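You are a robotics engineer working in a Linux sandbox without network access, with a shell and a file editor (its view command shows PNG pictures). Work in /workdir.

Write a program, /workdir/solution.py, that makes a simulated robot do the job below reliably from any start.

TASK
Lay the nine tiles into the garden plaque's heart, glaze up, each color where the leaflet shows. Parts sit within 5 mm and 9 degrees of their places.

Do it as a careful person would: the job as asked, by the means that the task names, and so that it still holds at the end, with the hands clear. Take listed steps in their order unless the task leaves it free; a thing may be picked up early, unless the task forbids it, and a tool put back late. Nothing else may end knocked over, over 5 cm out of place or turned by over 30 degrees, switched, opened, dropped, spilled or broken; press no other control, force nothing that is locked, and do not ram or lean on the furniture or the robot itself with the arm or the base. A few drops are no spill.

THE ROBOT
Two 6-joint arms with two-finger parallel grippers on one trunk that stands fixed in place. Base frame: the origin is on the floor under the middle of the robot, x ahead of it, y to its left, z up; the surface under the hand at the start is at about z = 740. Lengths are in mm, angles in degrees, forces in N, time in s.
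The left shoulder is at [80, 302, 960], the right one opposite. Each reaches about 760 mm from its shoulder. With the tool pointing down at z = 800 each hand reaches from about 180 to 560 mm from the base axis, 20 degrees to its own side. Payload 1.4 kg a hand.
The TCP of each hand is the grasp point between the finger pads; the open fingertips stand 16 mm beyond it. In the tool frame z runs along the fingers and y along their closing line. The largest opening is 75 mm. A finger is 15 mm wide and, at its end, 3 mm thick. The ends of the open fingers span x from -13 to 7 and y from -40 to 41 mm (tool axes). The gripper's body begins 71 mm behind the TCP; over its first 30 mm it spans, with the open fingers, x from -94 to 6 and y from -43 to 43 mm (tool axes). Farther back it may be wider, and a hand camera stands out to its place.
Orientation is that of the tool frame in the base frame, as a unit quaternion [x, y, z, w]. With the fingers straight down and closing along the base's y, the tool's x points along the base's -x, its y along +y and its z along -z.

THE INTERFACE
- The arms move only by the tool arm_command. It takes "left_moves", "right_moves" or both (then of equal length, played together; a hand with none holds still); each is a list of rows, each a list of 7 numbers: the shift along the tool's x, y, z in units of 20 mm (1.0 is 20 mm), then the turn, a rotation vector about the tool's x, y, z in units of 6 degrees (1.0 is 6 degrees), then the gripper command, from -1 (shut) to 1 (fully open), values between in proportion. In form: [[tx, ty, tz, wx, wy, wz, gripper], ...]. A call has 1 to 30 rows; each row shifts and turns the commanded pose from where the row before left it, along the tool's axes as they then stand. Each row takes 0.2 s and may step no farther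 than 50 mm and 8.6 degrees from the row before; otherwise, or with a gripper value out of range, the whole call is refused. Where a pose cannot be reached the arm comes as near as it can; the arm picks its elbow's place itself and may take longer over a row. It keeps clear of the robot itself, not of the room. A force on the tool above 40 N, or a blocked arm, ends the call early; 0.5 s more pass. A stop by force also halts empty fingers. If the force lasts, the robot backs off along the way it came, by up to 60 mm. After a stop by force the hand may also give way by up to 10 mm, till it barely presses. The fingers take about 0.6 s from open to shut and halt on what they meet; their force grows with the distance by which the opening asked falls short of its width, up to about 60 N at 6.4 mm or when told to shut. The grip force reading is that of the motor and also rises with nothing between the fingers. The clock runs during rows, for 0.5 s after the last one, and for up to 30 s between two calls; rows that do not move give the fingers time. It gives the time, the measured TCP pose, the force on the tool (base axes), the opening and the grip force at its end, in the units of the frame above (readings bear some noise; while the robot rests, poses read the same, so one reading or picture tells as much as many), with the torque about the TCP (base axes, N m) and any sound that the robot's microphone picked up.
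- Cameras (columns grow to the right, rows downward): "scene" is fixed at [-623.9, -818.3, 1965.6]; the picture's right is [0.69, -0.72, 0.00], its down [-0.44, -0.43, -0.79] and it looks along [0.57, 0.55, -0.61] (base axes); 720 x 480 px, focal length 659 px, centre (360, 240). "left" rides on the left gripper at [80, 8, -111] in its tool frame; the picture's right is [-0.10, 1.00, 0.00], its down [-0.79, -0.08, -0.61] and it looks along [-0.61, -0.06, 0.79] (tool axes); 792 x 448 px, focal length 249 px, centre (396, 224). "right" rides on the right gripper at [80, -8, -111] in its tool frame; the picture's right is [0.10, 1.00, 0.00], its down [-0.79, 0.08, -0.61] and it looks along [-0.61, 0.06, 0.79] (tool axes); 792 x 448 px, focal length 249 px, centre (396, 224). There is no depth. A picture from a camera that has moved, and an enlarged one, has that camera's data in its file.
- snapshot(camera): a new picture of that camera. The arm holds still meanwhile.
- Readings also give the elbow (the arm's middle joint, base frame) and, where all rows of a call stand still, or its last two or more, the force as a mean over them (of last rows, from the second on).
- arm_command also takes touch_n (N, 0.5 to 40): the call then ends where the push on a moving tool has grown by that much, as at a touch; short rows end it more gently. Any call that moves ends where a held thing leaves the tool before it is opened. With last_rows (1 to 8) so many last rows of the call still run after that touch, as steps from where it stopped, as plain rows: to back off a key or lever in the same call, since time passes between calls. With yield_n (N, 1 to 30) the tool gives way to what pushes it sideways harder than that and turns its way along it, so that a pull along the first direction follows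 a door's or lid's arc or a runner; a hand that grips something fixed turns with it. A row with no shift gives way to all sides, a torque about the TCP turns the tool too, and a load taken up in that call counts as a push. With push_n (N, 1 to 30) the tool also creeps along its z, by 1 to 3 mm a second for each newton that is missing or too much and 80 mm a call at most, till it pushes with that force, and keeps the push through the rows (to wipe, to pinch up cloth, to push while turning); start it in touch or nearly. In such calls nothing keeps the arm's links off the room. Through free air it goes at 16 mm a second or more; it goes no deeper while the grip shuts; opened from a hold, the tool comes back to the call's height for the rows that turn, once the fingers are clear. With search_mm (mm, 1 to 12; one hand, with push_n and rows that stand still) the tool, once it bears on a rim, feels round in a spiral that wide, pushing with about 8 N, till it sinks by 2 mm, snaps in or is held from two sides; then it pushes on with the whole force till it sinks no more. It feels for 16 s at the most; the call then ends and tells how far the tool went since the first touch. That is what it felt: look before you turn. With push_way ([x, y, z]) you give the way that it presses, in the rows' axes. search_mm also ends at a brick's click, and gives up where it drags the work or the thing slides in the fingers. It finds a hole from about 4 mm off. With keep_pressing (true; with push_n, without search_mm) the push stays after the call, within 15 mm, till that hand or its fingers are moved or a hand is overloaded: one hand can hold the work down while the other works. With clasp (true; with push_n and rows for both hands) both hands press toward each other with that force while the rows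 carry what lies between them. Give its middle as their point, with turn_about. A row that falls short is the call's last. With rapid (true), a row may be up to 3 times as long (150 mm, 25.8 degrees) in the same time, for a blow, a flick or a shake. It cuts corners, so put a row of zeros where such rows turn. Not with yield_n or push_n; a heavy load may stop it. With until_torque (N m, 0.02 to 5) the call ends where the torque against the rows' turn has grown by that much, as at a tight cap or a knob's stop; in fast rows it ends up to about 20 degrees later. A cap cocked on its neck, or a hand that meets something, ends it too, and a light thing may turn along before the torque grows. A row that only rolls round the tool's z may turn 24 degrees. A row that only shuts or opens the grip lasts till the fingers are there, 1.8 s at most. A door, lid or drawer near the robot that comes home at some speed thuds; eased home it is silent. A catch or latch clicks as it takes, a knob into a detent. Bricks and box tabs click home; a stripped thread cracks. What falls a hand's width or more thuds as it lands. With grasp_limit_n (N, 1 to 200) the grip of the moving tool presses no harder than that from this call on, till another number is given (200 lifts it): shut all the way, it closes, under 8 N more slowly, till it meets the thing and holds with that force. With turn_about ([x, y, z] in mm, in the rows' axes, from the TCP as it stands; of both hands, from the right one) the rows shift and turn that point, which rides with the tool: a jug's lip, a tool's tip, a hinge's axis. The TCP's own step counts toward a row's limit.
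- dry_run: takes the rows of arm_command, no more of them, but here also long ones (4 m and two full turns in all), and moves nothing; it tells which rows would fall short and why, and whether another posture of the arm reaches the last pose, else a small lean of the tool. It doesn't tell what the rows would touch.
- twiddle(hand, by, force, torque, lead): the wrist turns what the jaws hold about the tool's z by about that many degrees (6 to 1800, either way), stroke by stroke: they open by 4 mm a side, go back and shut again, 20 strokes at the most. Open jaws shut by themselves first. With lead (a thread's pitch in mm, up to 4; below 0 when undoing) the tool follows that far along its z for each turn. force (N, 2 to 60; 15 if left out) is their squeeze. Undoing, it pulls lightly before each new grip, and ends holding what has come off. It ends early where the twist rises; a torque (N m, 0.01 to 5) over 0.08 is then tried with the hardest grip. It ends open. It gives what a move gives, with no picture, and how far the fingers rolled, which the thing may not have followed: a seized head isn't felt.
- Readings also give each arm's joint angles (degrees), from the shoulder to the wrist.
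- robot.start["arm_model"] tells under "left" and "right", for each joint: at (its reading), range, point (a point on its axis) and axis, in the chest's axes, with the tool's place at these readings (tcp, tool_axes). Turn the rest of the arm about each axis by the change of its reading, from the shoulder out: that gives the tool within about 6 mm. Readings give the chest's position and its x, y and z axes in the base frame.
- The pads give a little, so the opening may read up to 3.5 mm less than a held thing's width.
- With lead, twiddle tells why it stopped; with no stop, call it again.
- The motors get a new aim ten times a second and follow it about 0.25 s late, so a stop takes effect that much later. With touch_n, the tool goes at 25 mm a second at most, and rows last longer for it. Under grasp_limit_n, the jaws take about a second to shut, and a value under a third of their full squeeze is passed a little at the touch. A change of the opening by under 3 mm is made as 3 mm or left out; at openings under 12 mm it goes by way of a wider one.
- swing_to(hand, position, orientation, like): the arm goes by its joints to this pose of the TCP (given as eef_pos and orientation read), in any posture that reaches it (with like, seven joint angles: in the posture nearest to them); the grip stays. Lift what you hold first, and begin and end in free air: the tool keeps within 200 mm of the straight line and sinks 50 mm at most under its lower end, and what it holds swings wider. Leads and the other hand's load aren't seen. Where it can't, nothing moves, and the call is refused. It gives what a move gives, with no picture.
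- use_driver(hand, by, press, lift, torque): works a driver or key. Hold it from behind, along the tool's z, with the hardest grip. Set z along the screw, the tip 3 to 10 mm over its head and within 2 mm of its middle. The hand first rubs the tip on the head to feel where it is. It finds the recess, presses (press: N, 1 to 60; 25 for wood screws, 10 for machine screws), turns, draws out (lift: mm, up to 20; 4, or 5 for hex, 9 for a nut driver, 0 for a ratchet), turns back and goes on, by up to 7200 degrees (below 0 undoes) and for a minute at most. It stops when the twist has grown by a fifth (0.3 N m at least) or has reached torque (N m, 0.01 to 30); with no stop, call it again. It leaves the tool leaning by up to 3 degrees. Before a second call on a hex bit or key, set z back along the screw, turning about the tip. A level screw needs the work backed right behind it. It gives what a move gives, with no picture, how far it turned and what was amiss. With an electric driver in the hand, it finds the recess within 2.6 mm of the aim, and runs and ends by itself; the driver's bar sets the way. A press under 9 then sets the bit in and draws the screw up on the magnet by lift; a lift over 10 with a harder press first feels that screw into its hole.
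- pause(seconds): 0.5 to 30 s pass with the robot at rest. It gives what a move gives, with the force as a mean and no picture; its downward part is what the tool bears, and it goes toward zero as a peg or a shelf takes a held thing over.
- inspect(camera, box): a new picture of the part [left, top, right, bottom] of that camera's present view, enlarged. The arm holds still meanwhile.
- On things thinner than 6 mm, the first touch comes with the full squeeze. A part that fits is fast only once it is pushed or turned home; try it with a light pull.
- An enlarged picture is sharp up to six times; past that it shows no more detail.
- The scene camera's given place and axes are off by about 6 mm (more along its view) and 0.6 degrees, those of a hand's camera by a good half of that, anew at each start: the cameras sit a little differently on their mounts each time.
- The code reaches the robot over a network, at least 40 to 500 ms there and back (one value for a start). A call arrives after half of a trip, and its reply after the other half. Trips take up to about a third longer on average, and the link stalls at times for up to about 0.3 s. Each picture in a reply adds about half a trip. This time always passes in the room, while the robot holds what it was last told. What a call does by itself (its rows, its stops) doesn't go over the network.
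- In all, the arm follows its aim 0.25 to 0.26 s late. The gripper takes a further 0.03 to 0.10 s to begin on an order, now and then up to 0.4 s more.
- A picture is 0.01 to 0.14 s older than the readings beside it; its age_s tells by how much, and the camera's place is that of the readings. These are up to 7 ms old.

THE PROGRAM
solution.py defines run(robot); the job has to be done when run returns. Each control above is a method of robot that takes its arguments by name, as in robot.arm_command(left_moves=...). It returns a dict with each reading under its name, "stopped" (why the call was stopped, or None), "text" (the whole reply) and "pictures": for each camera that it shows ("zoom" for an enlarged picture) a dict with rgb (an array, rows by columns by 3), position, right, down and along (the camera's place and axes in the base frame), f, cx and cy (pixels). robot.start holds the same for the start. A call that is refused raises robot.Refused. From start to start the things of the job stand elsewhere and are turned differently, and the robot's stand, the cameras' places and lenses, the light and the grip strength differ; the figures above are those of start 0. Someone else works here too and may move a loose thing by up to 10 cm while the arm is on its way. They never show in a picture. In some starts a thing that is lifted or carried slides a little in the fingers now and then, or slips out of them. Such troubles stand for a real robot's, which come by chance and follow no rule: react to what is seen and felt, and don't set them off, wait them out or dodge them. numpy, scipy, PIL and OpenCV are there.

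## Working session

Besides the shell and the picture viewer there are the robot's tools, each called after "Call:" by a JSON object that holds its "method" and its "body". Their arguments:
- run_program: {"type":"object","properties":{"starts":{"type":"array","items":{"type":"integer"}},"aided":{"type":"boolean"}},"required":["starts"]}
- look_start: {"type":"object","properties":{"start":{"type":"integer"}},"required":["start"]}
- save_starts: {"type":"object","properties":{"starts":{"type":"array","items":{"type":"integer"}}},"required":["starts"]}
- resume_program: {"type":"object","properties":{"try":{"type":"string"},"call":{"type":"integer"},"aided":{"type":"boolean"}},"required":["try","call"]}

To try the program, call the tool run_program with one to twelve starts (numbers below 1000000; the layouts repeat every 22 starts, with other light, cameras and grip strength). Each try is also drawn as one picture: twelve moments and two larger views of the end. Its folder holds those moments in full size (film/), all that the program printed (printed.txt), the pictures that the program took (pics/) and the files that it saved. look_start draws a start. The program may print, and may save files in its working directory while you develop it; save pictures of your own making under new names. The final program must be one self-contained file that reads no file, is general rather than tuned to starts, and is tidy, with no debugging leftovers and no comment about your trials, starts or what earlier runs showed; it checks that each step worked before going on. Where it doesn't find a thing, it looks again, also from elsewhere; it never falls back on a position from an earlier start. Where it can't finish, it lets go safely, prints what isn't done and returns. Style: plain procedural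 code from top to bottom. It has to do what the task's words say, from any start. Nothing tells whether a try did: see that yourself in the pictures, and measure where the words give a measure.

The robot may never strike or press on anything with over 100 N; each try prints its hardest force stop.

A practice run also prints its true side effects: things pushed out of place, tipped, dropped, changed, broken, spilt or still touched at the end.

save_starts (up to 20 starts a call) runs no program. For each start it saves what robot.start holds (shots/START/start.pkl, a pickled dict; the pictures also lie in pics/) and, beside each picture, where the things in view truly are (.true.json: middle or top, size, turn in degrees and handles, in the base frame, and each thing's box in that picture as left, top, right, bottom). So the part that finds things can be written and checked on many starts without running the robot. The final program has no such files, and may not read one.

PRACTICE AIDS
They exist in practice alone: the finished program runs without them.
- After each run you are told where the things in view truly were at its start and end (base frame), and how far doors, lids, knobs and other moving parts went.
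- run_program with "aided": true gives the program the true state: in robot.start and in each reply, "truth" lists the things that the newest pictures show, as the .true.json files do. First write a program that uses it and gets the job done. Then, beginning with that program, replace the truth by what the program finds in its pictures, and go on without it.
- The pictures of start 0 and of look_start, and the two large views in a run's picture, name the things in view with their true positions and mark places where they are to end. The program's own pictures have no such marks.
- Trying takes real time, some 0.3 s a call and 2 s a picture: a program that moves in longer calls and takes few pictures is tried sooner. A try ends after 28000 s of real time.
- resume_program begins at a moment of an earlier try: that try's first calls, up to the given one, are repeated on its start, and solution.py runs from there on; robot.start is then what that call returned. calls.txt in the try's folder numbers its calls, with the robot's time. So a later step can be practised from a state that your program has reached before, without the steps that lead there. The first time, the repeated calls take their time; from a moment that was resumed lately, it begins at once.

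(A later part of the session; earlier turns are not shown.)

```bash
cd /workdir && cat src/e_learn.py src/e_map.py src/f_watch.py src/g_survey.py
```

```text
# ---------------------------------------------------------------- learning the arms

def look(cell, arm, around=None):
    """A view from the hand's camera; with points given, enlarged around them."""
    if around is None:
        picture = cell.robot.snapshot(camera=arm.hand)["pictures"][arm.hand]
    else:
        lens = cell.robot.start["pictures"][arm.hand]
        size = np.array(lens["rgb"].shape[1::-1])
        pixels = project(make_view(lens, tool_of(arm) @ arm.mount), around)[0].clip(0, size)
        half = size * np.clip(((np.ptp(pixels, axis=0) + 24) / size).max(), 0.2, 1) / 2
        middle = ((pixels.min(0) + pixels.max(0)) / 2).clip(half, size - half)
        box = [int(round(v)) for v in (*(middle - half), *(middle + half))]
        picture = cell.robot.inspect(camera=arm.hand, box=box)["pictures"]["zoom"]
    arm.q = backward(arm.hand, stated_camera(picture) @ inverse(arm.stated_mount))
    tool = tool_of(arm)
    return make_view(picture, tool @ arm.mount, tool, arm.width)


def viewpoint(target, distance, heading, lean):
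    """A tool pose whose camera has the target clear of the fingers."""
    tool = tool_pose((0, 0, 0), heading, lean)
    return shifted(tool, target - apply(tool, np.array([80, 0, -111]) + distance * np.array([-0.26, 0, 0.966])))


def sight_fingers(cell, arm):
    """Find how the camera sits on the hand from where it sees the open fingers."""
    fingers = make_fingers(arm.width)
    tips = np.array([(6, y, z) for y in (-52, 52) for z in (-8, 24)], float)
    view = look(cell, arm, apply(tool_of(arm), tips))
    view.free[3:-3, 3:-3] = 1
    tries = []
    for depth in (-6, -3, 0, 3, 6):
        view.camera = shifted(arm.mount, depth * arm.mount[:3, 2])
        score, pixel, _ = slide(view, fingers, [fingers.pose], int(0.06 * view.f), 0.004 * view.f)[0]
        expected, distance = project(view, np.zeros((1, 3)))
        tries.append((score, shifted(view.camera, view.camera[:3, :2] @ (expected[0] - pixel) * distance[0] / view.f)))
    view.camera = max(tries, key=lambda item: item[0])[1]
    fit(view, [fingers], [FIXED], [3, 3, 3, 0.3, 0.3, 0.3], [], (6, 4, 3, 2))
    if support(view, fingers, []) < 0.75:
        return False
    arm.mount = view.camera
    return True


def adjust(cell):
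    """Fit the arms' joint offsets and the plaque's place to all sightings of the plaque."""
    arms = [arm for arm in cell.arms if arm.sightings]
    spread = np.tile([3, 3, 3, 3, 3, 3, 1.5, 1.5, 1.5], len(arms))

    def misses(x):
        cell.plaque.pose = pose((x[0], x[1], TABLE), (0, 0, x[2]))
        for arm, own in zip(arms, x[3:].reshape(-1, 9)):
            arm.zero, arm.stand = own[:6], own[6:]
        gaps = [between(tool_at(arm, q), cell.plaque.pose @ seen @ inverse(arm.mount)) / (1, 1, 1, 0.3, 0.3, 0.3)
                for arm in arms for q, seen in arm.sightings]
        return np.r_[np.ravel(gaps), x[3:] / spread]

    frame = cell.plaque.pose
    start = np.concatenate([[*frame[:2, 3], bearing(frame[:3, 0])]] + [np.r_[arm.zero, arm.stand] for arm in arms])
    return np.abs(misses(least_squares(misses, start, loss="soft_l1", f_scale=2, max_nfev=12).x)).max()


def sight_plaque(cell, arm):
    view = look(cell, arm)
    cell.survey.append((arm, arm.q, view))
    score, found = find_plaque(view, cell.plaque, [])
    if score < SURE:
        return False
    arm.sightings.append((arm.q, inverse(cell.plaque.pose) @ view.camera))
    cell.plaque.pose = found
    adjust(cell)
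    return True


def calibrate(cell, arm):
    """Look at the fingers and, from several postures, at the plaque."""
    s, mounted = SIDE[arm.hand], False
    for y in (0, 150 * s, -100 * s, 350 * s):
        mounted = mounted or sight_fingers(cell, arm)
        fly(cell, arm, viewpoint(np.array([500, y, TABLE]), 350, -35 * s, 18))
        if sight_plaque(cell, arm) and mounted:
            break
    if not (mounted and arm.sightings):
        raise Setback(f"the {arm.hand} camera did not find the plaque and its own fingers")
    middle = cell.plaque.pose[:3, 3] + RIM * UP
    azimuth = bearing(middle - shoulder(arm.hand))
    for distance, turn, lean in ((400, 0, 42), (270, 55 * s, 28), (200, 0, 30), (250, -35 * s, 25), (290, 30 * s, 8)):
        fly(cell, arm, viewpoint(middle, distance, azimuth + turn, lean))
        sight_plaque(cell, arm)
    if len(arm.sightings) < 3:
        raise Setback(f"the {arm.hand} camera saw too little of the plaque")


# ---------------------------------------------------------------- mapping the table

MAP_CORNER, MAP_SHAPE = np.array([100, -800]), (848, 1600)
CLUTTER = TABLE + 70.0


def disc(radius):
    return cv2.getStructuringElement(cv2.MORPH_ELLIPSE, (2 * radius + 1,) * 2)


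def map_cells(points):
    return np.int32(points[:, :2] - MAP_CORNER + 0.5).clip(0, np.subtract(MAP_SHAPE, 1))


def heights_at(heights, points):
    return heights[tuple(map_cells(points).T)]


def clearance(heights, points):
    return (points[:, 2] - heights_at(heights, points)).min()


def relief(cell, without=None):
    """Heights of the table, the plaque and the tiles, millimetre by millimetre."""
    plaque = cell.plaque
    shapes = [(apply(plaque.pose, at_height(outline, 0)), TABLE + height)
              for outline, height in ((arc((0, 0), RADIUS, 0, 354, 6), RIM), (plaque.outline, FLOOR))]
    for tile in cell.tiles:
        if tile is not without and tile.pose is not None:
            glaze = apply(tile.pose, at_height(tile.outline, THICK / 2))
            shapes.append((glaze, glaze[:, 2].max()))
    heights = np.full(MAP_SHAPE, TABLE, np.float32)
    for outline, height in shapes:
        cv2.fillPoly(heights, [map_cells(outline)[:, ::-1].copy()], float(height))
    return heights


def obstacles(cell, without):
    """Heights that the hand has to stay above: the relief with a margin, and whatever else may stand there."""
    clutter = cv2.dilate(cv2.erode(np.uint8(~cell.charted), disc(3)), disc(5))
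    clutter = cv2.resize(clutter, MAP_SHAPE[::-1], interpolation=cv2.INTER_NEAREST)
    return np.maximum(cv2.dilate(relief(cell, without), disc(4)), clutter * np.float32(CLUTTER))


def chart(cell, views):
    """Note, in squares of 4 mm, where the views show bare table or where the plaque or a tile lies."""
    shape = cell.charted.shape
    points = at_height(4.0 * np.indices(shape).reshape(2, -1).T + MAP_CORNER + 2, TABLE)
    known = heights_at(cv2.dilate(relief(cell), disc(20)), points) > TABLE
    around = ~known & (np.linalg.norm(points - cell.plaque.pose[:3, 3], axis=1) < 2.5 * RADIUS)
    for view in views:
        pixels, depth = project(view, points)
        pixels = pixels.reshape(*shape, 2)
        seen = (look_up(view.free, pixels).ravel() > 0) & (depth > 20)
        colours = look_up(cv2.blur(view.image, (3, 3)), pixels).reshape(-1, 3) + 1
        tints = colours / colours.sum(1)[:, None]
        if (seen & around).sum() > 1000:
            known |= seen & (np.linalg.norm(tints - np.median(tints[seen & around], axis=0), axis=1) < 0.03)
    cell.charted |= known.reshape(shape)


# ---------------------------------------------------------------- looking closely

def bodies_of(cell):
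    return [cell.plaque, *cell.tiles]


def surroundings(tile, frame, margin):
    return apply(frame, prism(arc((0, 0), np.hypot(*tile.outline.T).max() + margin, 0, 315, 45), -THICK / 2, THICK / 2))


def follow_camera(arm, view):
    """Take the fitted camera's word for where the hand is."""
    arm.drift = arm.drift + between(tool_of(arm), view.camera @ inverse(arm.mount))


def flattened(frame, level):
    return pose((*frame[:2, 3], level + THICK / 2), (0, 0, bearing(frame[:3, 0])))


def on_plaque(cell, tile):
    return np.hypot(*(tile.pose - cell.plaque.pose)[:2, 3]) < RADIUS


def see_held(cell, arm, reach):
    """Find how the tile sits in the fingers, if that is within reach mm of how it sat."""
    view = look(cell, arm, surroundings(arm.held, tool_of(arm) @ arm.hold, 2 * reach))
    tile, tool = arm.held, tool_of(arm)
    known = tile.pose = tool @ arm.hold
    pad = apply(tool, PAD)
    frames = [known, shifted(known, -UP)] + search(view, tile, known, SLIGHT_TURN, reach)[:1]
    for angles in (), (-6, 6, -14, 14):
        frames += [pose(pad, angle * tool[:3, 1]) @ pose(-pad) @ frame for angle in angles for frame in frames[::2]]
        score = best_fit(view, tile, frames, 3 * FREE, FIXED, [], narrowing(view, pad, reach / 2))
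        if score > 0.85:
            break
    log('  held', tile.name, round(score, 2), between(known, tile.pose), 'lvl', tile.pose[2, :2] * 57.3, 'depth %.1f' % (THICK / 2 - apply(inverse(tile.pose) @ tool, CORNER)[2]))
    if score < SEEN:
        tile.pose = known
        raise Setback(f"the {tile.name} tile is not seen in the fingers")
    arm.hold = inverse(tool) @ tile.pose


def see_plaque(cell, arm):
    """Find where the hand is from the plaque's edges, and then how the laid tiles lie; False if it is not there."""
    plaque, bodies = cell.plaque, bodies_of(cell)
    view = look(cell, arm, apply(plaque.pose, plaque.corners))
    windows = narrowing(view, plaque.pose[:3, 3], 4)
    score = best_camera(view, plaque, cameras_near(view, plaque), CALIBRATED, bodies, windows)
    log('  plaque', round(score, 2), between(tool_of(arm), view.camera @ inverse(arm.mount)), 'drift', arm.drift[:3])
    if score < SEEN:
        regain_plaque(cell, arm)
        return False
    follow_camera(arm, view)
    if arm.held:
        arm.held.pose = tool_of(arm) @ arm.hold
    for tile in cell.tiles:
        if tile.laid:
            known = tile.pose
            frames = [known] + search(view, tile, known, range(-3, 4, 3), 5)[:1]
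            if best_fit(view, tile, frames, 2 * LEVEL, FIXED, bodies, narrowing(view, known[:3, 3], 2)) < SURE:
                tile.pose = known
            if np.abs(between(known, tile.pose)).max() > 1: log('    moved', tile.name, between(known, tile.pose)[[0, 1, 5]], 'place', between(place_of(cell, tile), turned_like(tile, tile.pose, plaque.pose))[[0, 1, 5]])
    return True


def regain_plaque(cell, arm):
    """Search a full picture for the plaque, which someone may have moved with all that lies in it."""
    riders = [tile for tile in cell.tiles if tile is not arm.held and not tile.lost and on_plaque(cell, tile)]
    score, found = find_plaque(look(cell, arm), cell.plaque, riders)
    log('  REGAINED', round(score, 2), between(cell.plaque.pose, found))
    if score < SEEN:
        raise Setback("the plaque is not in sight")
    for tile in riders:
        tile.pose = found @ inverse(cell.plaque.pose) @ tile.pose
    cell.plaque.pose = found


def ground(cell, tile, scale):
    """The heights under the tile's outline, scaled about its middle."""
    return heights_at(relief(cell, tile), apply(tile.pose, scale * outline_points(tile, 4)[0]))


def fit_flat(cell, view, tile, turns, reach, camera_spread):
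    """Fit the tile lying flat on any level that is under it."""
    pixel, frames = project(view, tile.pose[None, :3, 3])[0][0], []
    for level in np.unique(np.quantile(ground(cell, tile, 0.85), (0.25, 0.75), method="nearest")):
        flat = flattened(tile.pose, level)
        flat[:3, 3] = at_level(view, pixel, flat[2, 3])
        frames += [flat] + search(view, tile, flat, turns, reach)[:3]
    return best_fit(view, tile, frames, 6 * LEVEL, camera_spread, bodies_of(cell), narrowing(view, flat[:3, 3], 2.5))


def fit_propped(cell, view, tile, known, score):
    """Put a tilted fit in place of the flat one, whose score is given, if the picture clearly favours it."""
    flat = tile.pose
    frames = [flat, known] + [nudged(flat, np.r_[0, 0, rise, tilt * direction(angle)]) for angle in range(0, 360, 45)
                              for rise, tilt in ((3, 7), (7, 16), (10, 26)) if score < 0.9]
    tilted = best_fit(view, tile, frames, 3 * FREE, FIXED, bodies_of(cell), narrowing(view, flat[:3, 3], 3))
    raised = np.abs(apply(tile.pose - flat, tile.corners)[:, 2]).max()
    log('  propped? flat %.2f tilted %.2f raised %.1f' % (score, tilted, raised), between(flat, tile.pose))
    if tilted > score + 0.05 and raised > 3.5:
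        return tilted
    tile.pose = flat
    return score


def locate(cell, arm, tile, turns, reach):
    """Look closely for a tile within reach mm of its pose and bring that up to date; gives how sure it is."""
    near, tile.laid = on_plaque(cell, tile), False
    if near and not see_plaque(cell, arm):
        return 0.0
    view, known = look(cell, arm, surroundings(tile, tile.pose, reach)), tile.pose
    score = fit_flat(cell, view, tile, turns, reach, FIXED if near else CALIBRATED)
    if ground(cell, tile, 1.1).max() > TABLE:
        score = fit_propped(cell, view, tile, known, score)
    if turns == ANY_TURN:
        score *= colour_match(view, tile)
    log('  locate', tile.name, round(score, 2), between(known, tile.pose), 'cam', between(tool_of(arm) @ arm.mount, view.camera)[:3], 'place', between(cell.plaque.pose @ tile.place, turned_like(tile, tile.pose, cell.plaque.pose))[[0, 1, 2, 5]] if near else '')
    if score < SEEN:
        tile.pose = known
        return score
    follow_camera(arm, view)
    tile.pose = turned_like(tile, tile.pose, known)
    tile.laid = np.abs(apply(tile.pose, at_height(tile.outline, -THICK / 2))[:, 2] - TABLE - FLOOR).max() < 1
    return score


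# ---------------------------------------------------------------- finding the tiles

SURVEY = ((450, 200, 930, 35, 8), (420, 420, 930, -15, 10), (300, 350, 950, 0, 0), (330, 60, 950, -40, 0))


def survey(cell, arm):
    """Take pictures of the arm's half of the table."""
    s = SIDE[arm.hand]
    for x, y, z, heading, lean in SURVEY:
        fly(cell, arm, tool_pose((x, s * y, z), s * heading, lean))
        view = look(cell, arm)
        cell.survey.append((arm, arm.q, view))


def survey_views(cell):
    """The views taken since the last call, with their cameras where the calibration now puts them."""
    for arm, q, view in cell.survey:
        view.camera = nudged(tool_at(arm, q), -arm.drift) @ arm.mount
    views, cell.survey = [view for _, _, view in cell.survey], []
    return views


def apparent_size(view, tile, spot):
    ray = (spot - view.camera)[:3, 3]
    distance = np.linalg.norm(ray)
    return 1.8 * tile.radius * view.f / distance * np.sqrt(abs(ray[2]) / distance)


def spot_tile(tile, views):
    """Set the tile's pose from whichever of the views shows it best; unless that is beyond doubt it counts as lost."""
    spots = [(merit * min(1, apparent_size(view, tile, spot) / 35) ** 2, spot, view)
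             for view in views for merit, spot in likely_spots(view, tile, 2)]
    best = (0.4, None)
    for _, spot, view in sorted(spots, key=lambda item: -item[0])[:10]:
        camera = view.camera
        score = best_fit(view, tile, search(view, tile, spot, ANY_TURN, 22)[:3], 20 * LEVEL, CALIBRATED, [], (5, 3, 2))
        score *= colour_match(view, tile) * min(1, apparent_size(view, tile, spot) / 25) ** 0.5
        best, view.camera = max(best, (score, tile.pose), key=lambda item: item[0]), camera
        if score > 0.92:
            break
    log('spotted', tile.name, round(best[0], 2), best[1] is not None and (best[1][:2, 3], round(bearing(best[1][:3, 0]))))
    tile.lost, tile.pose = best[0] < 0.88, best[1]


def look_down(cell, point, turn=0):
    """Bring the handier arm's camera over the point, turned so much from the way that the arm reaches out."""
    arm = min(cell.arms, key=lambda arm: np.linalg.norm(shoulder(arm.hand) - point) - 100 * (not arm.parked))
    offset = point - shoulder(arm.hand)
    lean = np.clip((np.hypot(*offset[:2]) - 330) / 9, 12, 40)
    fly(cell, arm, viewpoint(np.r_[point[:2], TABLE], 270, bearing(offset) + turn, lean))
    return arm


def look_for(cell, arm, tile):
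    """Look closely at where the tile was last known, and at all patches of its colour that are in view."""
    known, view, best = tile.pose, look(cell, arm), (SURE - 0.08, None, False)
    for spot in [spot for _, spot in likely_spots(view, tile, 3)] + [known]:
        tile.pose = spot
        best = max(best, (locate(cell, arm, tile, ANY_TURN, 25), tile.pose, tile.laid), key=lambda item: item[0])
        if best[0] > 0.88:
            break
    tile.lost, tile.laid = best[1] is None, best[2]
    tile.pose = known if tile.lost else best[1]
    chart(cell, [view])


def find_again(cell, tile):
    """Look for a lost tile about where it was last known, from several sides, and all over the table."""
    for turn in 0, 35, -35, 0:
        if tile.pose is None or turn < 0:
            for arm in sorted(cell.arms, key=lambda arm: arm.parked):
                survey(cell, arm)
            known = tile.pose
            spot_tile(tile, survey_views(cell))
            tile.pose = known if tile.pose is None else tile.pose
        if tile.pose is not None:
            look_for(cell, look_down(cell, tile.pose[:3, 3], turn), tile)
        if not tile.lost:
            return
    raise Setback(f"the {tile.name} tile is nowhere to be seen")
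```

```bash
cd /workdir && cat src/h_plan.py src/i_work.py src/j_main.py
```

```text
# ---------------------------------------------------------------- planning

OPEN, SPARE = 75.0, 20.0
RELEASE = RIM + 4.0 - FLOOR
LEANS = (0, 8, 15, 21, 27, 32, 37, 42, 46, 50, 53)


def place_of(cell, tile):
    return cell.plaque.pose @ tile.place


def hand_points(width):
    """Points all over the underside of the fingers, the gripper's body and the camera, in the tool frame."""
    points = [(x, s * (width / 2 + y), z) for z, back, thick in ((15.6, -4, 2.7), (11, -9, 3.5), (6, -14, 4.5),
                                                                 (-12, -31, 8), (-35, -52, 18), (-62, -92, 32))
              for x in np.linspace(back, 6.5, 5) for y in (0, thick) for s in (1, -1)]
    points += [(x, y, -72) for x in (-85, -40, 8) for y in (-54, 0, 54)]
    points += [(84 + x, y, -116 + z) for x, z in ((13, 0), (9, 9), (0, 13), (-30, -10)) for y in (-19, 0, 19)]
    return np.array(points, float)


def true_grips(tile):
    """Ways to pinch the tile squarely near its middle, by two flat sides if it can be."""
    grips = []
    for heading in np.arange(0, 360, 7.5):
        along, across = direction(heading), direction(heading + 90)
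        s, t = tile.outline @ along[:2], tile.outline @ across[:2]
        sides = s[t < t.min() + 0.2], s[t > t.max() - 0.2]
        low, high = max(side.min() for side in sides), min(side.max() for side in sides)
        at = np.clip(0, low + 12, high - 12) if high - low > 24 else (low + high) / 2
        flats = sum(side.min() < at - 5 and side.max() > at + 5 for side in sides)
        if low < high + 1.5 and abs(at) < 13 and np.ptp(t) + SPARE < OPEN:
            grips.append(Record(heading=heading, point=at * along + (t.min() + t.max()) / 2 * across, depth=7.0,
                                width=np.ptp(t), opening=np.ptp(t) + SPARE, rough=False, cost=2 - flats + abs(at) / 8))
    return grips


def rough_grips(tile):
    """Pinches that meet the tile's sides aslant or off its middle; friction holds it well enough to fetch it."""
    points, normals = outline_points(tile, 0.5)
    grips = []
    for heading in np.arange(0, 360, 7.5):
        along, across = direction(heading), direction(heading + 90)
        s, t = points @ along, points @ across
        for at in np.arange(max(-21, s.min() + 5), min(13, s.max() - 5), 3.0):
            touched = [np.argmax(np.where(np.abs(s - at) < 4, side * t, -np.inf)) for side in (1, -1)]
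            slants = np.degrees(np.arcsin(normals[touched] @ along)) * (np.abs(s[touched] - at) > 3.4)
            middle = t[touched].mean()
            span = 2 * np.abs(t[np.abs(s - at) < 14] - middle).max()
            if max(*np.abs(slants), abs(slants.sum())) < 33 and span < OPEN - 9:
                grips.append(Record(heading=heading, point=at * along + middle * across, depth=9.5,
                                    width=np.ptp(t[touched]), opening=min(OPEN, span + SPARE), rough=True,
                                    cost=4 + np.abs(slants).sum() / 12 + abs(at) / 7 + max(0, span - 55) / 4))
    return grips


def grip_pose(grip, lean):
    """The tool in the tile's frame, with the fingers' lowest corner at the grip's depth below the glaze."""
    tool = tool_pose((0, 0, 0), grip.heading, lean)
    return shifted(tool, np.r_[(grip.point - apply(tool, PAD))[:2], THICK / 2 - grip.depth - apply(tool, CORNER)[2]])


def awkwardness(way, frame, heights):
    """The cost of holding a tile this way while it lies in the frame; infinite if the hand cannot get there."""
    tool = frame @ way.tool
    return way.cost + strain(way.arm, tool) if clearance(heights, apply(tool, way.hand)) > 2 else np.inf


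def ways_to_hold(cell, grips, frame, heights):
    """The ways that an arm can hold a tile that lies in the frame, with their costs, cheapest first."""
    found = []
    for grip in grips:
        hand = hand_points(grip.opening)
        for lean in LEANS:
            tool = grip_pose(grip, lean)
            for arm in cell.arms:
                way = Record(arm=arm, grip=grip, lean=lean, tool=tool, hand=hand, cost=grip.cost + (lean / 30) ** 2)
                found.append((awkwardness(way, frame, heights), way))
    return sorted((item for item in found if item[0] < np.inf), key=lambda item: item[0])


def varied(ways, count):
    """The first few of the ways, no two with the same arm and heading."""
    kinds = {}
    for _, way in ways:
        kinds.setdefault((way.arm.hand, way.grip.heading), way)
    return list(kinds.values())[:count]


def free_stops(heights):
    """Poses on the table, handy for the arms, with room to put a tile down and take it again."""
    room = cv2.distanceTransform(np.uint8(heights <= TABLE), cv2.DIST_L2, 3)
    spots = [np.array([x, y]) for x in range(275, 560, 25) for y in range(-500, 501, 25)]
    chosen = []
    for spot in sorted(spots, key=lambda spot: np.hypot(spot[0] - 380, 0.6 * spot[1])):
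        if room[tuple(spot - MAP_CORNER)] > 75 and all(np.hypot(*(spot - other)) > 90 for other in chosen):
            chosen.append(spot)
    return [pose((*spot, TABLE + THICK / 2), (0, 0, turn)) for spot in chosen[:8] for turn in range(0, 360, 15)]


def plan_move(cell, tile):
    """The next move for the tile: a way to take it, and a stop on the table if that way cannot lay it."""
    heights, grips = obstacles(cell, tile), true_grips(tile)
    lays = ways_to_hold(cell, grips, shifted(place_of(cell, tile), (RELEASE + 4) * UP), heights)
    takes = ways_to_hold(cell, grips, tile.pose, heights)
    options = [(laying + taking / 2, take, None) for taking, take in takes for laying, lay in lays
               if lay.arm is take.arm and lay.lean == take.lean
               and (lay.grip.heading - take.grip.heading) % 360 in tile.turns]
    if not takes or takes[0][0] > 8:
        takes = sorted(takes + ways_to_hold(cell, rough_grips(tile), tile.pose, heights), key=lambda item: item[0])
    if takes and lays:
        for stop in free_stops(heights):
            onward = min(15, *(awkwardness(way, stop, heights) for way in varied(lays, 3)))
            options += [(2.5 + onward + (awkwardness(way, tile.pose, heights) + awkwardness(way, stop, heights)) / 3,
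                         way, stop) for way in varied(takes, 5)]
    cost, way, stop = min(options, key=lambda option: option[0], default=(np.inf, None, None))
    return (way, stop) if cost < np.inf else (None, None)


def gap(a, b):
    """How far two convex outlines are apart; below zero, how deep they overlap."""
    return max(((q[None] - p[:, None]) * normals_of(p)[:, None]).sum(2).min(1).max() for p, q in ((a, b), (b, a)))


def seats(cell, tile):
    """Two frames near the tile's place: one well clear of the laid tiles, and one where it falls in best."""
    back, heart = inverse(cell.plaque.pose), np.float32(cell.plaque.outline)
    laid = [apply(back @ other.pose, at_height(other.outline, 0))[:, :2]
            for other in cell.tiles if other.laid and other is not tile]
    outline = tile.outline + tile.place[:2, 3]

    def from_tiles(shift):
        return min([9] + [gap(outline + shift, other) for other in laid])

    def from_wall(shift):
        return min(cv2.pointPolygonTest(heart, point, True) for point in (outline + shift).tolist())

    def coming_down(shift):
        return max(0, 4.5 - from_tiles(shift)) ** 2 + 0.03 * shift @ shift

    def falling_in(shift):
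        return max(0, 2.2 - from_wall(shift)) ** 2 + 0.2 * max(0, 1.2 - from_tiles(shift)) ** 2 + 0.05 * shift @ shift

    start = dict(initial_simplex=[(0, 0), (1, 0), (0, 1)], xatol=0.05)
    shifts = [minimize(cost, np.zeros(2), method="Nelder-Mead", options=start).x for cost in (coming_down, falling_in)]
    log('  entry', shifts[0], 'seat', shifts[1], 'wall %.1f tiles %.1f' % (from_wall(shifts[1]), from_tiles(shifts[1])))
    return [cell.plaque.pose @ shifted(tile.place, np.r_[shift, 0]) for shift in shifts]


def pushes(tile, target):
    """Pushes square to the tile's sides that take it toward the target, with the share of the way that each leaves."""
    weights, spread = np.array([1, 1, 0.55]), 0.9 * tile.radius
    miss = between(turned_like(tile, tile.pose, target), target)[[0, 1, 5]] * weights
    points, normals = outline_points(tile, 7)
    for point, normal in zip(apply(tile.pose, points), normals @ tile.pose[:3, :3].T):
        along = direction(bearing(-normal))
        lever = np.cross(UP, point - tile.pose[:3, 3])[:2] / spread
        force = np.linalg.solve(np.eye(2) + np.outer(lever, lever), along[:2])
        motion = np.r_[force, np.degrees(lever @ force / spread)] * weights
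        length = np.clip(miss @ motion / (motion @ motion), 0, 20)
        left = np.linalg.norm(miss - length * motion) / np.linalg.norm(miss)
        if left < 0.87:
            yield left, point, along, length


def plan_push(cell, tile, target):
    """The best push toward the target that the side of the shut fingers has room for, or None."""
    heights, hand, options = obstacles(cell, tile), hand_points(0), []
    for left, point, along, length in pushes(tile, target):
        for slant in (-120, -105, -90, -75, -60, 60, 75, 90, 105, 120):
            for lean in LEANS[:-2]:
                attitude = tool_pose((0, 0, 0), bearing(along) + slant, lean) @ inverse(FINGERTIP)
                points = apply(attitude, hand)
                low = points[points[:, 2] < 6.5] * (1, 1, 0)
                touch = shifted(attitude, point - 9 * UP - low.mean(0) - ((low - low.mean(0)) @ along).max() * along)
                ends = [shifted(touch, way * along) for way in (-6, length)]
                lack = max(0, 3.5 - min(clearance(heights, apply(end, hand)) for end in ends))
                start, end = (shifted(end, lack * UP) for end in ends)
                for arm in cell.arms if lack < 4.6 else ():
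                    cost = 8 * left + lack / 3 + abs(abs(slant) - 90) / 30 + (lean / 40) ** 2
                    options.append(Record(cost=cost + strain(arm, start) / 2 + strain(arm, end) / 2,
                                          arm=arm, start=start @ FINGERTIP, end=end @ FINGERTIP))
    return min((push for push in options if push.cost < np.inf), key=lambda push: push.cost, default=None)


# ---------------------------------------------------------------- handling the tiles

SQUEEZE = 25.0
HOVER = 30.0
CARRY = 52.0
EMPTY = 12.0


def come_down(cell, arm, goal, hold):
    """Line up a frame that rides on the tool above the goal and lower it there."""
    trim(cell, arm, goal, hold, 1.5, np.inf)
    hoist(cell, arm, goal, hold)
    log('  down', between(tool_of(arm) @ hold, goal), 'lead', arm.aim - arm.q)


def confirm(cell, arm, tile, reach):
    """Make sure that the tile still lies within reach mm of its pose."""
    known = tile.pose
    tile.lost = locate(cell, arm, tile, SLIGHT_TURN, 1.6 * reach) < SEEN
    if tile.lost or np.abs(between(known, tile.pose)).max() > reach:
        raise Setback(f"the {tile.name} tile is not where it was seen")


def reach_down(cell, arm, tile, tip, opening):
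    """Bring the fingertips, so far open, to a frame given in the tile's own, watching the tile on the way."""
    tool = tile.pose @ tip @ inverse(FINGERTIP)
    fly(cell, arm, shifted(tool, (SAFE - tool[2, 3]) * UP))
    confirm(cell, arm, tile, 15)
    arm.grip = opening / 37.5 - 1
    travel(cell, arm, shifted(tile.pose @ tip @ inverse(FINGERTIP), HOVER * UP))
    confirm(cell, arm, tile, 8)
    come_down(cell, arm, tile.pose @ tip, FINGERTIP)
    if tool[2, 2] < -np.cos(np.radians(44)):
        confirm(cell, arm, tile, 6)
    trim(cell, arm, tile.pose @ tip, FINGERTIP, 1.5, 1.2)
    miss = between(tool_of(arm) @ FINGERTIP, tile.pose @ tip)
    log('  at rest', miss, 'lead', arm.aim - arm.q)
    if np.abs(miss[:3]).max() > 2.5:
        raise Setback(f"the fingers did not come to rest at the {tile.name} tile")


def let_go(cell, arm):
    """Open the fingers a little and draw them straight up."""
    set_fingers(cell, arm, arm.width + 14)
    arm.held = None
    rise(cell, arm, SAFE)


def lift(cell, arm):
    bottom = apply(tool_of(arm) @ arm.hold, arm.held.corners)[:, 2].min()
    rise(cell, arm, tool_of(arm)[2, 3] + TABLE + CARRY - bottom)
    if arm.width < EMPTY:
        raise Setback(f"the {arm.held.name} tile slipped out of the fingers")


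def take(cell, tile, way):
    """Pinch the tile by the top of its sides and lift it."""
    arm, grip = way.arm, way.grip
    reach_down(cell, arm, tile, way.tool @ FINGERTIP, grip.opening)
    set_fingers(cell, arm, 0, grasp_limit_n=SQUEEZE)
    log('  closed', arm.width, round(grip.width, 1), DEV.reply[arm.hand + '_grasp_force'], between(tool_of(arm) @ FINGERTIP, tile.pose @ way.tool @ FINGERTIP))
    if not (EMPTY if grip.rough else grip.width - 5) < arm.width < grip.width + 3 + 5 * grip.rough:
        tile.lost = True
        let_go(cell, arm)
        raise Setback(f"the fingers did not close on the {tile.name} tile")
    arm.held, arm.hold, tile.laid, tile.nudges = tile, inverse(tool_of(arm)) @ tile.pose, False, 0
    arm.hold[1, 3] -= apply(arm.hold, grip.point)[1]
    lift(cell, arm)


def release(cell, arm, frame, turns):
    """Let go of the tile, which should come to lie in the frame, and see how it does lie."""
    tile = arm.held
    tile.pose, tile.lost = frame, True
    let_go(cell, arm)
    tile.lost = locate(cell, arm, tile, turns, 15) < SEEN


def set_down(cell, arm, stop):
    """Put the held tile down on the table."""
    arm.drift = np.zeros(6)
    travel(cell, arm, shifted(stop, CARRY * UP) @ inverse(arm.hold))
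    hoist(cell, arm, shifted(stop, -3 * UP), arm.hold)
    log('  set down', between(tool_of(arm) @ arm.hold, stop))
    release(cell, arm, flattened(tool_of(arm) @ arm.hold, TABLE), ANY_TURN)


def as_held(arm, turn=0):
    """The way that the arm holds its tile, taken as turned so much, and as the fingers are once it is let go."""
    return Record(arm=arm, tool=inverse(arm.hold @ pose(turn=(0, 0, turn))), hand=hand_points(arm.width + 10), cost=0)


def hover_over_place(cell, arm):
    """Carry the held tile over its place, level, and see how it and the plaque lie."""
    tile = arm.held
    for _ in range(4):
        place, heights = place_of(cell, tile), obstacles(cell, tile)
        cost, turn = min((awkwardness(as_held(arm, turn), shifted(place, (RELEASE + 8) * UP), heights), turn)
                         for turn in tile.turns)
        if cost == np.inf:
            break
        above, arm.hold = shifted(place, (RELEASE + HOVER + 5) * UP), arm.hold @ pose(turn=(0, 0, turn))
        travel(cell, arm, above @ inverse(arm.hold))
        see_held(cell, arm, 6)
        if see_plaque(cell, arm) and np.abs(between(tile.pose, above)[3:]).max() < 3:
            return
    raise Setback(f"the {tile.name} tile does not come level over its place")


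def lower_into_place(cell, arm):
    """Lower the held tile beside its neighbours and move it over its place; tells whether it came to rest there."""
    tile, way = arm.held, as_held(arm)
    entry, seat = seats(cell, tile)
    height = max(RELEASE, 2.5 - clearance(obstacles(cell, tile), apply(seat @ way.tool, way.hand)))
    entry, seat = shifted(entry, height * UP), shifted(seat, height * UP)
    come_down(cell, arm, entry, arm.hold)
    trim(cell, arm, entry, arm.hold, 2.5, 1.5)
    for _ in range(7):
        see_held(cell, arm, 3)
        if not see_plaque(cell, arm):
            break
        miss = between(tile.pose, seat)
        log('  miss', miss, 'lead', arm.aim - arm.q, 'height %.1f' % height)
        if np.hypot(*miss[3:5]) > 5.5:
            break
        if np.hypot(*miss[:2]) < 0.9 and abs(miss[5]) < 1.2 and miss[2] > -3.5:
            return True
        if miss[2] < -3:
            trim(cell, arm, entry, arm.hold, 1.5, 1.5)
        trim(cell, arm, seat, arm.hold, 0.7, 1.5)
    return False


def lay(cell, arm):
    """Lay the held tile in its place."""
    tile, arm.drift = arm.held, np.zeros(6)
    for _ in range(2):
        hover_over_place(cell, arm)
        if lower_into_place(cell, arm):
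            release(cell, arm, flattened(tile.pose, TABLE + FLOOR), SLIGHT_TURN)
            return
        lift(cell, arm)
    raise Setback(f"the {tile.name} tile did not come to rest over its place")


def nudge(cell, tile, push):
    """Push the tile a little way with the side of the shut fingers."""
    arm, stroke = push.arm, (push.end - push.start)[:3, 3]
    tile.nudges += 1
    reach_down(cell, arm, tile, inverse(tile.pose) @ push.start, 0)
    for share in np.linspace(0, 1, int(np.linalg.norm(stroke) / 5) + 2)[1:]:
        trim(cell, arm, shifted(push.start, share * stroke), FINGERTIP, 0.6 if share == 1 else 2, 2, rounds=5)
        log('  pushed', between(tool_of(arm) @ FINGERTIP, shifted(push.start, share * stroke))[:3], 'lead', arm.aim - arm.q)
    trim(cell, arm, shifted(push.end, -4 * direction(bearing(stroke))), FINGERTIP, 2, np.inf, rounds=3)
    tile.lost = True
    rise(cell, arm, SAFE)
    tile.lost = locate(cell, arm, tile, range(-30, 31, 5), 15) < SEEN


def clear_hand(cell, arm):
    """After a setback, put down what the hand still holds, and raise it."""
    take_readings(arm, cell.robot.pause(seconds=0.6))
    for _ in range(3):
        with suppress(Setback):
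            if arm.held and arm.width > EMPTY:
                lift(cell, arm)
                way, heights = as_held(arm), obstacles(cell, arm.held)
                stops = [stop for stop in free_stops(heights) if awkwardness(way, shifted(stop, 9 * UP), heights) < np.inf]
                here = flattened(tool_of(arm) @ arm.hold, TABLE + FLOOR + THICK)
                set_down(cell, arm, min(stops, key=lambda stop: strain(arm, stop @ way.tool)
                                        + np.linalg.norm(between(here, stop)) / 100, default=here))
    if arm.held:
        arm.held.pose, arm.held.lost = flattened(tool_of(arm) @ arm.hold, TABLE), True
        let_go(cell, arm)
    rise(cell, arm, SAFE)


# ---------------------------------------------------------------- the job

def get_bearings(cell):
    """Calibrate both arms on the plaque, find the tiles and chart the table."""
    for _ in range(3):
        for arm in cell.arms:
            arm.sightings = []
        for arm in cell.arms:
            calibrate(cell, arm)
            survey(cell, arm)
        log('cal', [(len(arm.sightings), arm.zero, arm.stand) for arm in cell.arms], 'worst', adjust(cell), cell.plaque.pose[:3, 3], bearing(cell.plaque.pose[:3, 0]))
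        if adjust(cell) < 12:
            views = survey_views(cell)
            for tile in cell.tiles:
                spot_tile(tile, views)
            chart(cell, views)
            return
        cell.survey.clear()
    raise Setback("the sightings of the plaque do not agree")


def misfit(cell, tile):
    """How far the tile is from its place, as a share of the 5 mm and 9 degrees that are allowed."""
    if tile.lost:
        return np.inf
    miss = between(turned_like(tile, tile.pose, cell.plaque.pose), place_of(cell, tile))
    return max((np.hypot(*miss[:2]) + abs(miss[5]) / 8) / 5, abs(miss[5]) / 9)


def in_place(cell, tile):
    return tile.laid and misfit(cell, tile) < (0.7 if tile.nudges < 3 else 0.9)


def advance(cell, tile):
    """Take one step that brings the tile nearer to its place; tells whether there was one."""
    if tile.lost:
        tile.steps += 1
        find_again(cell, tile)
        return True
    near = misfit(cell, tile) < 3.5
    push = plan_push(cell, tile, seats(cell, tile)[1]) if near else None
    way, stop = (None, None) if push and tile.nudges < 3 else plan_move(cell, tile)
    log('PLAN', tile.name, way and (way.arm.hand, way.grip.heading, way.lean, 'rough' * way.grip.rough, 'direct' if stop is None else (stop[:2, 3], round(bearing(stop[:3, 0])))), push and ('push', push.arm.hand, round(push.cost, 1), (push.end - push.start)[:2, 3], 'z %.1f' % push.start[2, 3], 'lean %.0f' % np.degrees(np.arccos(-push.start[2, 2]))))
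    tile.steps += bool(way or push)
    if way:
        take(cell, tile, way)
        if stop is None:
            lay(cell, way.arm)
        else:
            set_down(cell, way.arm, stop)
    elif push:
        nudge(cell, tile, push)
    return bool(way or push)


def attempt(cell, step, *arguments):
    """Run a step; after a setback, clear the hands. Gives the step's result, or True if it is worth another try."""
    try:
        return step(cell, *arguments)
    except (Setback, cell.robot.Refused) as setback:
        log('SETBACK', setback)
        for arm in sorted(cell.arms, key=lambda arm: arm.parked):
            with suppress(Setback, cell.robot.Refused):
                clear_hand(cell, arm)
        return True


def inspect_mosaic(cell):
    """Look the laid tiles over from above."""
    arm = look_down(cell, cell.plaque.pose[:3, 3])
    for tile in cell.tiles:
        if tile.laid:
            tile.lost = locate(cell, arm, tile, SLIGHT_TURN, 8) < SEEN


def lay_mosaic(cell):
    """Always work on the first tile in the leaflet's order that is not in its place and for which there is a way."""
    for tile in cell.tiles:
        if tile.lost:
            attempt(cell, find_again, tile)
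    for _ in range(4):
        while any(attempt(cell, advance, tile) for tile in cell.tiles if not in_place(cell, tile) and tile.steps < 14):
            pass
        attempt(cell, inspect_mosaic)
        if all(in_place(cell, tile) for tile in cell.tiles):
            return


def run(robot):
    cell = Record(robot=robot, arms=[make_arm(robot, hand) for hand in SIDE], plaque=make_plaque(), survey=[],
                  tiles=[make_tile(name) for name in PATTERN], charted=np.zeros(np.array(MAP_SHAPE) // 4, bool))
    log('begin', begin(cell))
    try:
        get_bearings(cell)
        lay_mosaic(cell)
    except (Setback, robot.Refused) as setback:
        print(f"Stopped: {setback}.")
    for arm in sorted(cell.arms, key=lambda arm: arm.parked):
        attempt(cell, park, arm)
    missing = [tile.name for tile in cell.tiles if not (tile.laid and misfit(cell, tile) < 1)]
    print(f"Not done: these tiles are not in their places: {', '.join(missing)}." if missing
          else "All nine tiles lie in their places.")
```

```bash
cd /workdir && cat dev/harness.py dev/x0.py dev/build.sh dev/load.py dev/seg.sh dev/ed.py dev/t29.py dev/t30.py; nproc; ls runs
```

```text
# ==== dev harness
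import pickle, time, traceback, copy
np.set_printoptions(precision=2, suppress=True, linewidth=200)
DEV = Record(looks=[], file=open('log.txt', 'w'), t=0.0, truth=None, reply=None, calls=0, moves=[], marks={})
def log(*a):
    print('%6.1f' % DEV.t, *a, file=DEV.file, flush=True)
class Spy:
    def __init__(self, robot):
        self.r, self.start, self.Refused = robot, robot.start, robot.Refused
    def __getattr__(self, name):
        def call(**kw):
            reply = getattr(self.r, name)(**kw)
            DEV.calls += 1
            DEV.t = reply.get('time_s', DEV.t)
            if reply.get('truth') is not None: DEV.truth = reply['truth']
            if name == 'arm_command':
                DEV.reply = reply
                extra = [l for l in reply['text'].split('\n') if not l.startswith(('left_', 'right_', 'chest', 'time_s')) and 'joints allow' not in l and 'stops so far' not in l]
                if reply['stopped'] or extra: log('TEXT', reply['stopped'], extra)
            return reply
        return call
_look, _send = look, send
def send(cell, arm, aims, **kw):
    q, aim = arm.q, arm.aim
    _send(cell, arm, aims, **kw)
    DEV.moves.append(dict(t=DEV.t, call=DEV.calls, hand=arm.hand, q0=q, aim0=aim, q=arm.q, aim=arm.aim, n=len(aims), width=arm.width, force=DEV.reply[arm.hand + '_ft_force'], by=traceback.extract_stack()[-2].name + '/' + traceback.extract_stack()[-3].name))
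def look(cell, arm, around=None):
    view = _look(cell, arm, around)
    DEV.looks.append(dict(t=DEV.t, call=DEV.calls, hand=arm.hand, q=arm.q.copy(), width=arm.width, f=view.f, centre=view.centre, camera=view.camera,
        mount=arm.mount, png=cv2.imencode('.jpg', view.image.astype(np.uint8)[..., ::-1], [cv2.IMWRITE_JPEG_QUALITY, 98, cv2.IMWRITE_JPEG_SAMPLING_FACTOR, cv2.IMWRITE_JPEG_SAMPLING_FACTOR_444])[1], jpg=True, truth=DEV.truth, view=view,
        poses={b.name: b.pose for b in [cell.plaque, *cell.tiles]}, laid=[t.name for t in cell.tiles if t.laid], held=arm.held and arm.held.name, hold=arm.hold))
    if len(DEV.looks) > 1 and 'view' in DEV.looks[-2]:
        DEV.looks[-2].update(fitted=DEV.looks[-2].pop('view').camera)
    log('look', len(DEV.looks) - 1, arm.hand, 'f=%d' % view.f, 'call', DEV.calls)
    return view
def dump(cell):
    if DEV.looks and 'view' in DEV.looks[-1]: DEV.looks[-1].update(fitted=DEV.looks[-1].pop('view').camera)
    pickle.dump(dict(looks=DEV.looks, moves=DEV.moves, marks=DEV.marks, arms=[vars(a) for a in cell.arms], poses={b.name: b.pose for b in [cell.plaque, *cell.tiles]}), open('log.pkl', 'wb'))
def mark(cell, name):
    DEV.marks[DEV.calls] = copy.deepcopy(dict(arms=cell.arms, plaque=cell.plaque, tiles=cell.tiles, charted=cell.charted, lenses={h: {k: v for k, v in p.items()} for h, p in cell.robot.start['pictures'].items()} if not DEV.marks else None))
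    log('MARK', name, 'call', DEV.calls, 'cpu %.0f' % time.process_time())
def begin(cell):
    cell.robot = Spy(cell.robot); DEV.cell = cell
def resumed(robot, run, call):
    marks = pickle.load(open('/workdir/runs/%s/log.pkl' % run, 'rb'))['marks']
    robot = Spy(robot); robot.start = dict(pictures=marks[min(marks)]['lenses']); DEV.calls = call
    m = marks[call]
    DEV.cell = Record(robot=robot, arms=m['arms'], plaque=m['plaque'], tiles=m['tiles'], survey=[], charted=m['charted'])
    return DEV.cell
LIMIT = 1500
_advance, _run = advance, run
def advance(cell, tile):
    mark(cell, tile.name)
    assert DEV.t < LIMIT, 'dev time limit'
    return _advance(cell, tile)
def run(robot):
    try:
        _run(robot)
    except Exception:
        log(traceback.format_exc()); print('EXC', traceback.format_exc()[-300:])
    log('END cpu %.0f' % time.process_time())
    dump(DEV.cell)

#!/bin/bash
cd /workdir && cat src/[a-w]_*.py dev/harness.py dev/$1.py > solution.py && python3 -m py_compile solution.py
import glob,pickle,json,time,sys,os
for _f in sorted(glob.glob('/workdir/src/[a-w]_*.py')): exec(compile(open(_f).read(),_f,'exec'),globals())
np.set_printoptions(precision=2,suppress=True,linewidth=190)
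def camera_of(p):
    out = np.eye(4)
    out[:3] = np.c_[p["right"], p["down"], p["along"], p["position"]]
    out[:3, :3] = Rotation.from_matrix(out[:3, :3]).as_matrix()
    return out
def draw(view, bodies, name=None, scale=2, others=None):
    im = cv2.resize(view.image.astype(np.uint8), None, fx=scale, fy=scale, interpolation=cv2.INTER_CUBIC)
    bodies=[b for b in bodies if b.pose is not None]
    for body in bodies:
        rows = visible_edges(view, body, [b for b in (others or bodies) if b.name!='fingers'])
        if not len(rows): continue
        _, pixels, normal, _ = edge_geometry(view, body.pose, rows)
        offset, weight = find_edges(view, pixels, normal, 3)
        for u, o, w in zip(pixels, offset, weight):
            cv2.circle(im, tuple(((u + .5) * scale).astype(int)), 1, (0, 255, 0) if abs(o) < 1.2 and w > .3 else (255, 0, 0), -1)
    if name: save(im,name)
    return im
def save(im,name): cv2.imwrite('/workdir/tmp/' + name + '.png', np.ascontiguousarray(im[..., ::-1]))
def sheet(ims,cols,name):
    ims=list(ims);ims+=[ims[0]*0]*(-len(ims)%cols)
    save(np.vstack([np.hstack(ims[i:i+cols]) for i in range(0,len(ims),cols)]),name)
def truth(s):
    T={}
    for c in('scene','left','right'):
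        for t in json.load(open(f'/workdir/shots/{s%22}/pics/000_{c}.true.json'))['things']: T[t['name'].split()[0] if 'tile' in t['name'] else t['name']]=t
    return T
def load_run(d):
    R=pickle.load(open(glob.glob(f'/workdir/runs/{d}/log.pkl')[0],'rb'));R['arms']={a['hand']:Record(**a) for a in R['arms']}
    for a in R['arms'].values(): a.drift=np.zeros(6)
    return R
def view_of(R,i,final=True):
    e=R['looks'][i];arm=R['arms'][e['hand']]
    cam=tool_at(arm,e['q'])@arm.mount if final else e['camera']
    return make_view(dict(rgb=cv2.imdecode(e['png'],1)[...,::-1] if e.get('jpg') else cv2.imdecode(e['png'],1),f=e['f'],cx=e['centre'][0]+.5,cy=e['centre'][1]+.5),cam,cam@inverse(arm.mount if final else e['mount']),e['width'])

def log(*a): print(*a)
def scene_at(R,i,after=True):
    """view, plaque, tiles as fitted after look i"""
    v=view_of(R,i,False);e=R['looks'][i]
    if after: v.camera=e['fitted']
    P=(R['looks'][i+1]['poses'] if i+1<len(R['looks']) else R['poses']) if after else e['poses']
    B=[make_plaque()]+[make_tile(n) for n in PATTERN]
    for b in B: b.pose=P[b.name]; b.laid=b.name in e['laid']
    if e['held'] and after:
        n=R['looks'][min(i+1,len(R['looks'])-1)]
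        for b in B:
            if b.name==e['held']: b.pose=v.camera@inverse(e['mount'])@(n['hold'] if n['hand']==e['hand'] else e['hold'])
    return v,B
def show(run,ids,cols=2,marks=True):
    R=load_run(run);ims=[]
    for i in ids:
        v,B=scene_at(R,i);im=draw(v,B if marks else [],scale=1)
        im=np.ascontiguousarray(cv2.resize(im,(792,448))[::-1,::-1]);cv2.putText(im,str(i),(5,25),0,.8,(255,255,0),2);ims.append(im)
    sheet(ims,cols,'a')
def moves(run,t0,t1):
    R=load_run(run)
    for m in R['moves']:
        if t0<=m['t']<=t1:
            a=R['arms'][m['hand']];a.drift=np.zeros(6)
            print('%.1f %-18s n%2d'%(m['t'],m['by'][:18],m['n']),'z %.1f aimz %.1f'%(tool_at(a,m['q'])[2,3],tool_at(a,m['aim'])[2,3]),'dq',m['q']-m['q0'],'lead',m['aim']-m['q'],'F',np.array(m['force']))
    print(m['q'])
#!/bin/bash
# seg.sh run t0 t1 [exclude]
awk -v a=$2 -v b=$3 '$1>=a && $1<=b' /workdir/runs/$1/log.txt | grep -v " look \|MARK\|${4:-zzzz}" | sed 's/array//g; s/np.float64//g; s/  */ /g; s/\[ /[/g; s/ \]/]/g' | cut -c1-${W:-170}
def edit(p, *pairs):
    p='/workdir/'+p; s=open(p).read()
    for a,b in pairs:
        if isinstance(a,tuple):
            i=s.index(a[0]); j=s.index(a[1],i) if a[1] else len(s); s=s[:i]+b+s[j:]
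        else:
            assert a in s,(p,a); s=s.replace(a,b)
    open(p,'w').write(s)
exec(open('load.py').read())
import re
for run in sys.argv[1:]:
    R=load_run(run);L=open(f'/workdir/runs/{run}/log.txt').read().split('\n')
    ids=[int(L[k-1].split()[2]) for k,l in enumerate(L) if 'not in sight' in l and ' look ' in L[k-1]]
    for i in ids[::1+len(ids)//6]:
        v,B=scene_at(R,i,False);B[0].pose=R['looks'][i-1]['poses']['plaque'];g=v.camera;t0=time.time()
        s=best_camera(v,B[0],cameras_near(v,B[0]),CALIBRATED,B,narrowing(v,B[0].pose[:3,3],4));c=v.camera;t1=time.time()
        v.camera=shifted(g,(40,-60,0))
        s2,f=find_plaque(v,B[0],[b for b in B[1:] if b.laid])
        print(run,i,'near %.2f'%s,between(g,c),'%.1fs'%(t1-t0),'any %.2f'%s2,between(c,v.camera)[[0,1,2,5]],'%.1fs'%(time.time()-t1))
exec(open('load.py').read())
ims=[]
for run,i in (('021_start10',177),('021_start10',469),('021_start12',141),('021_start1',235)):
    R=load_run(run)
    v,B=scene_at(R,i,False);B[0].pose=R['looks'][i-1]['poses']['plaque'];g=v.camera
    s=best_camera(v,B[0],cameras_near(v,B[0]),CALIBRATED,B,narrowing(v,B[0].pose[:3,3],4))
    print(s,between(g,v.camera),R['looks'][i]['held'],len(visible_edges(v,B[0],B)),B[0].pose[:3,3])
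    ims.append(np.ascontiguousarray(draw(v,B[:1],scale=1,others=B)[::-1,::-1]))
sheet(ims,2,'a')
2
002_start1
004_start5
005_start5
006_start1
006_start14
006_start8
007_start1
007_start2
007_start3
007_start4
007_start6
007_start7
008_start10
008_start17
008_start21
008_start3
009_start10
009_start3
010_start3
011_start3
012_start10
012_start17
012_start3
013_start10
014_start10
015_start1
015_start10
016_start10
016_start3
017_start0
017_start1
017_start10
017_start3
018_start10
019_start10
020_start0
020_start17
020_start3
021_start0
021_start1
021_start10
021_start12
021_start19
021_start3
022_start1
023_start1
023_start19
```

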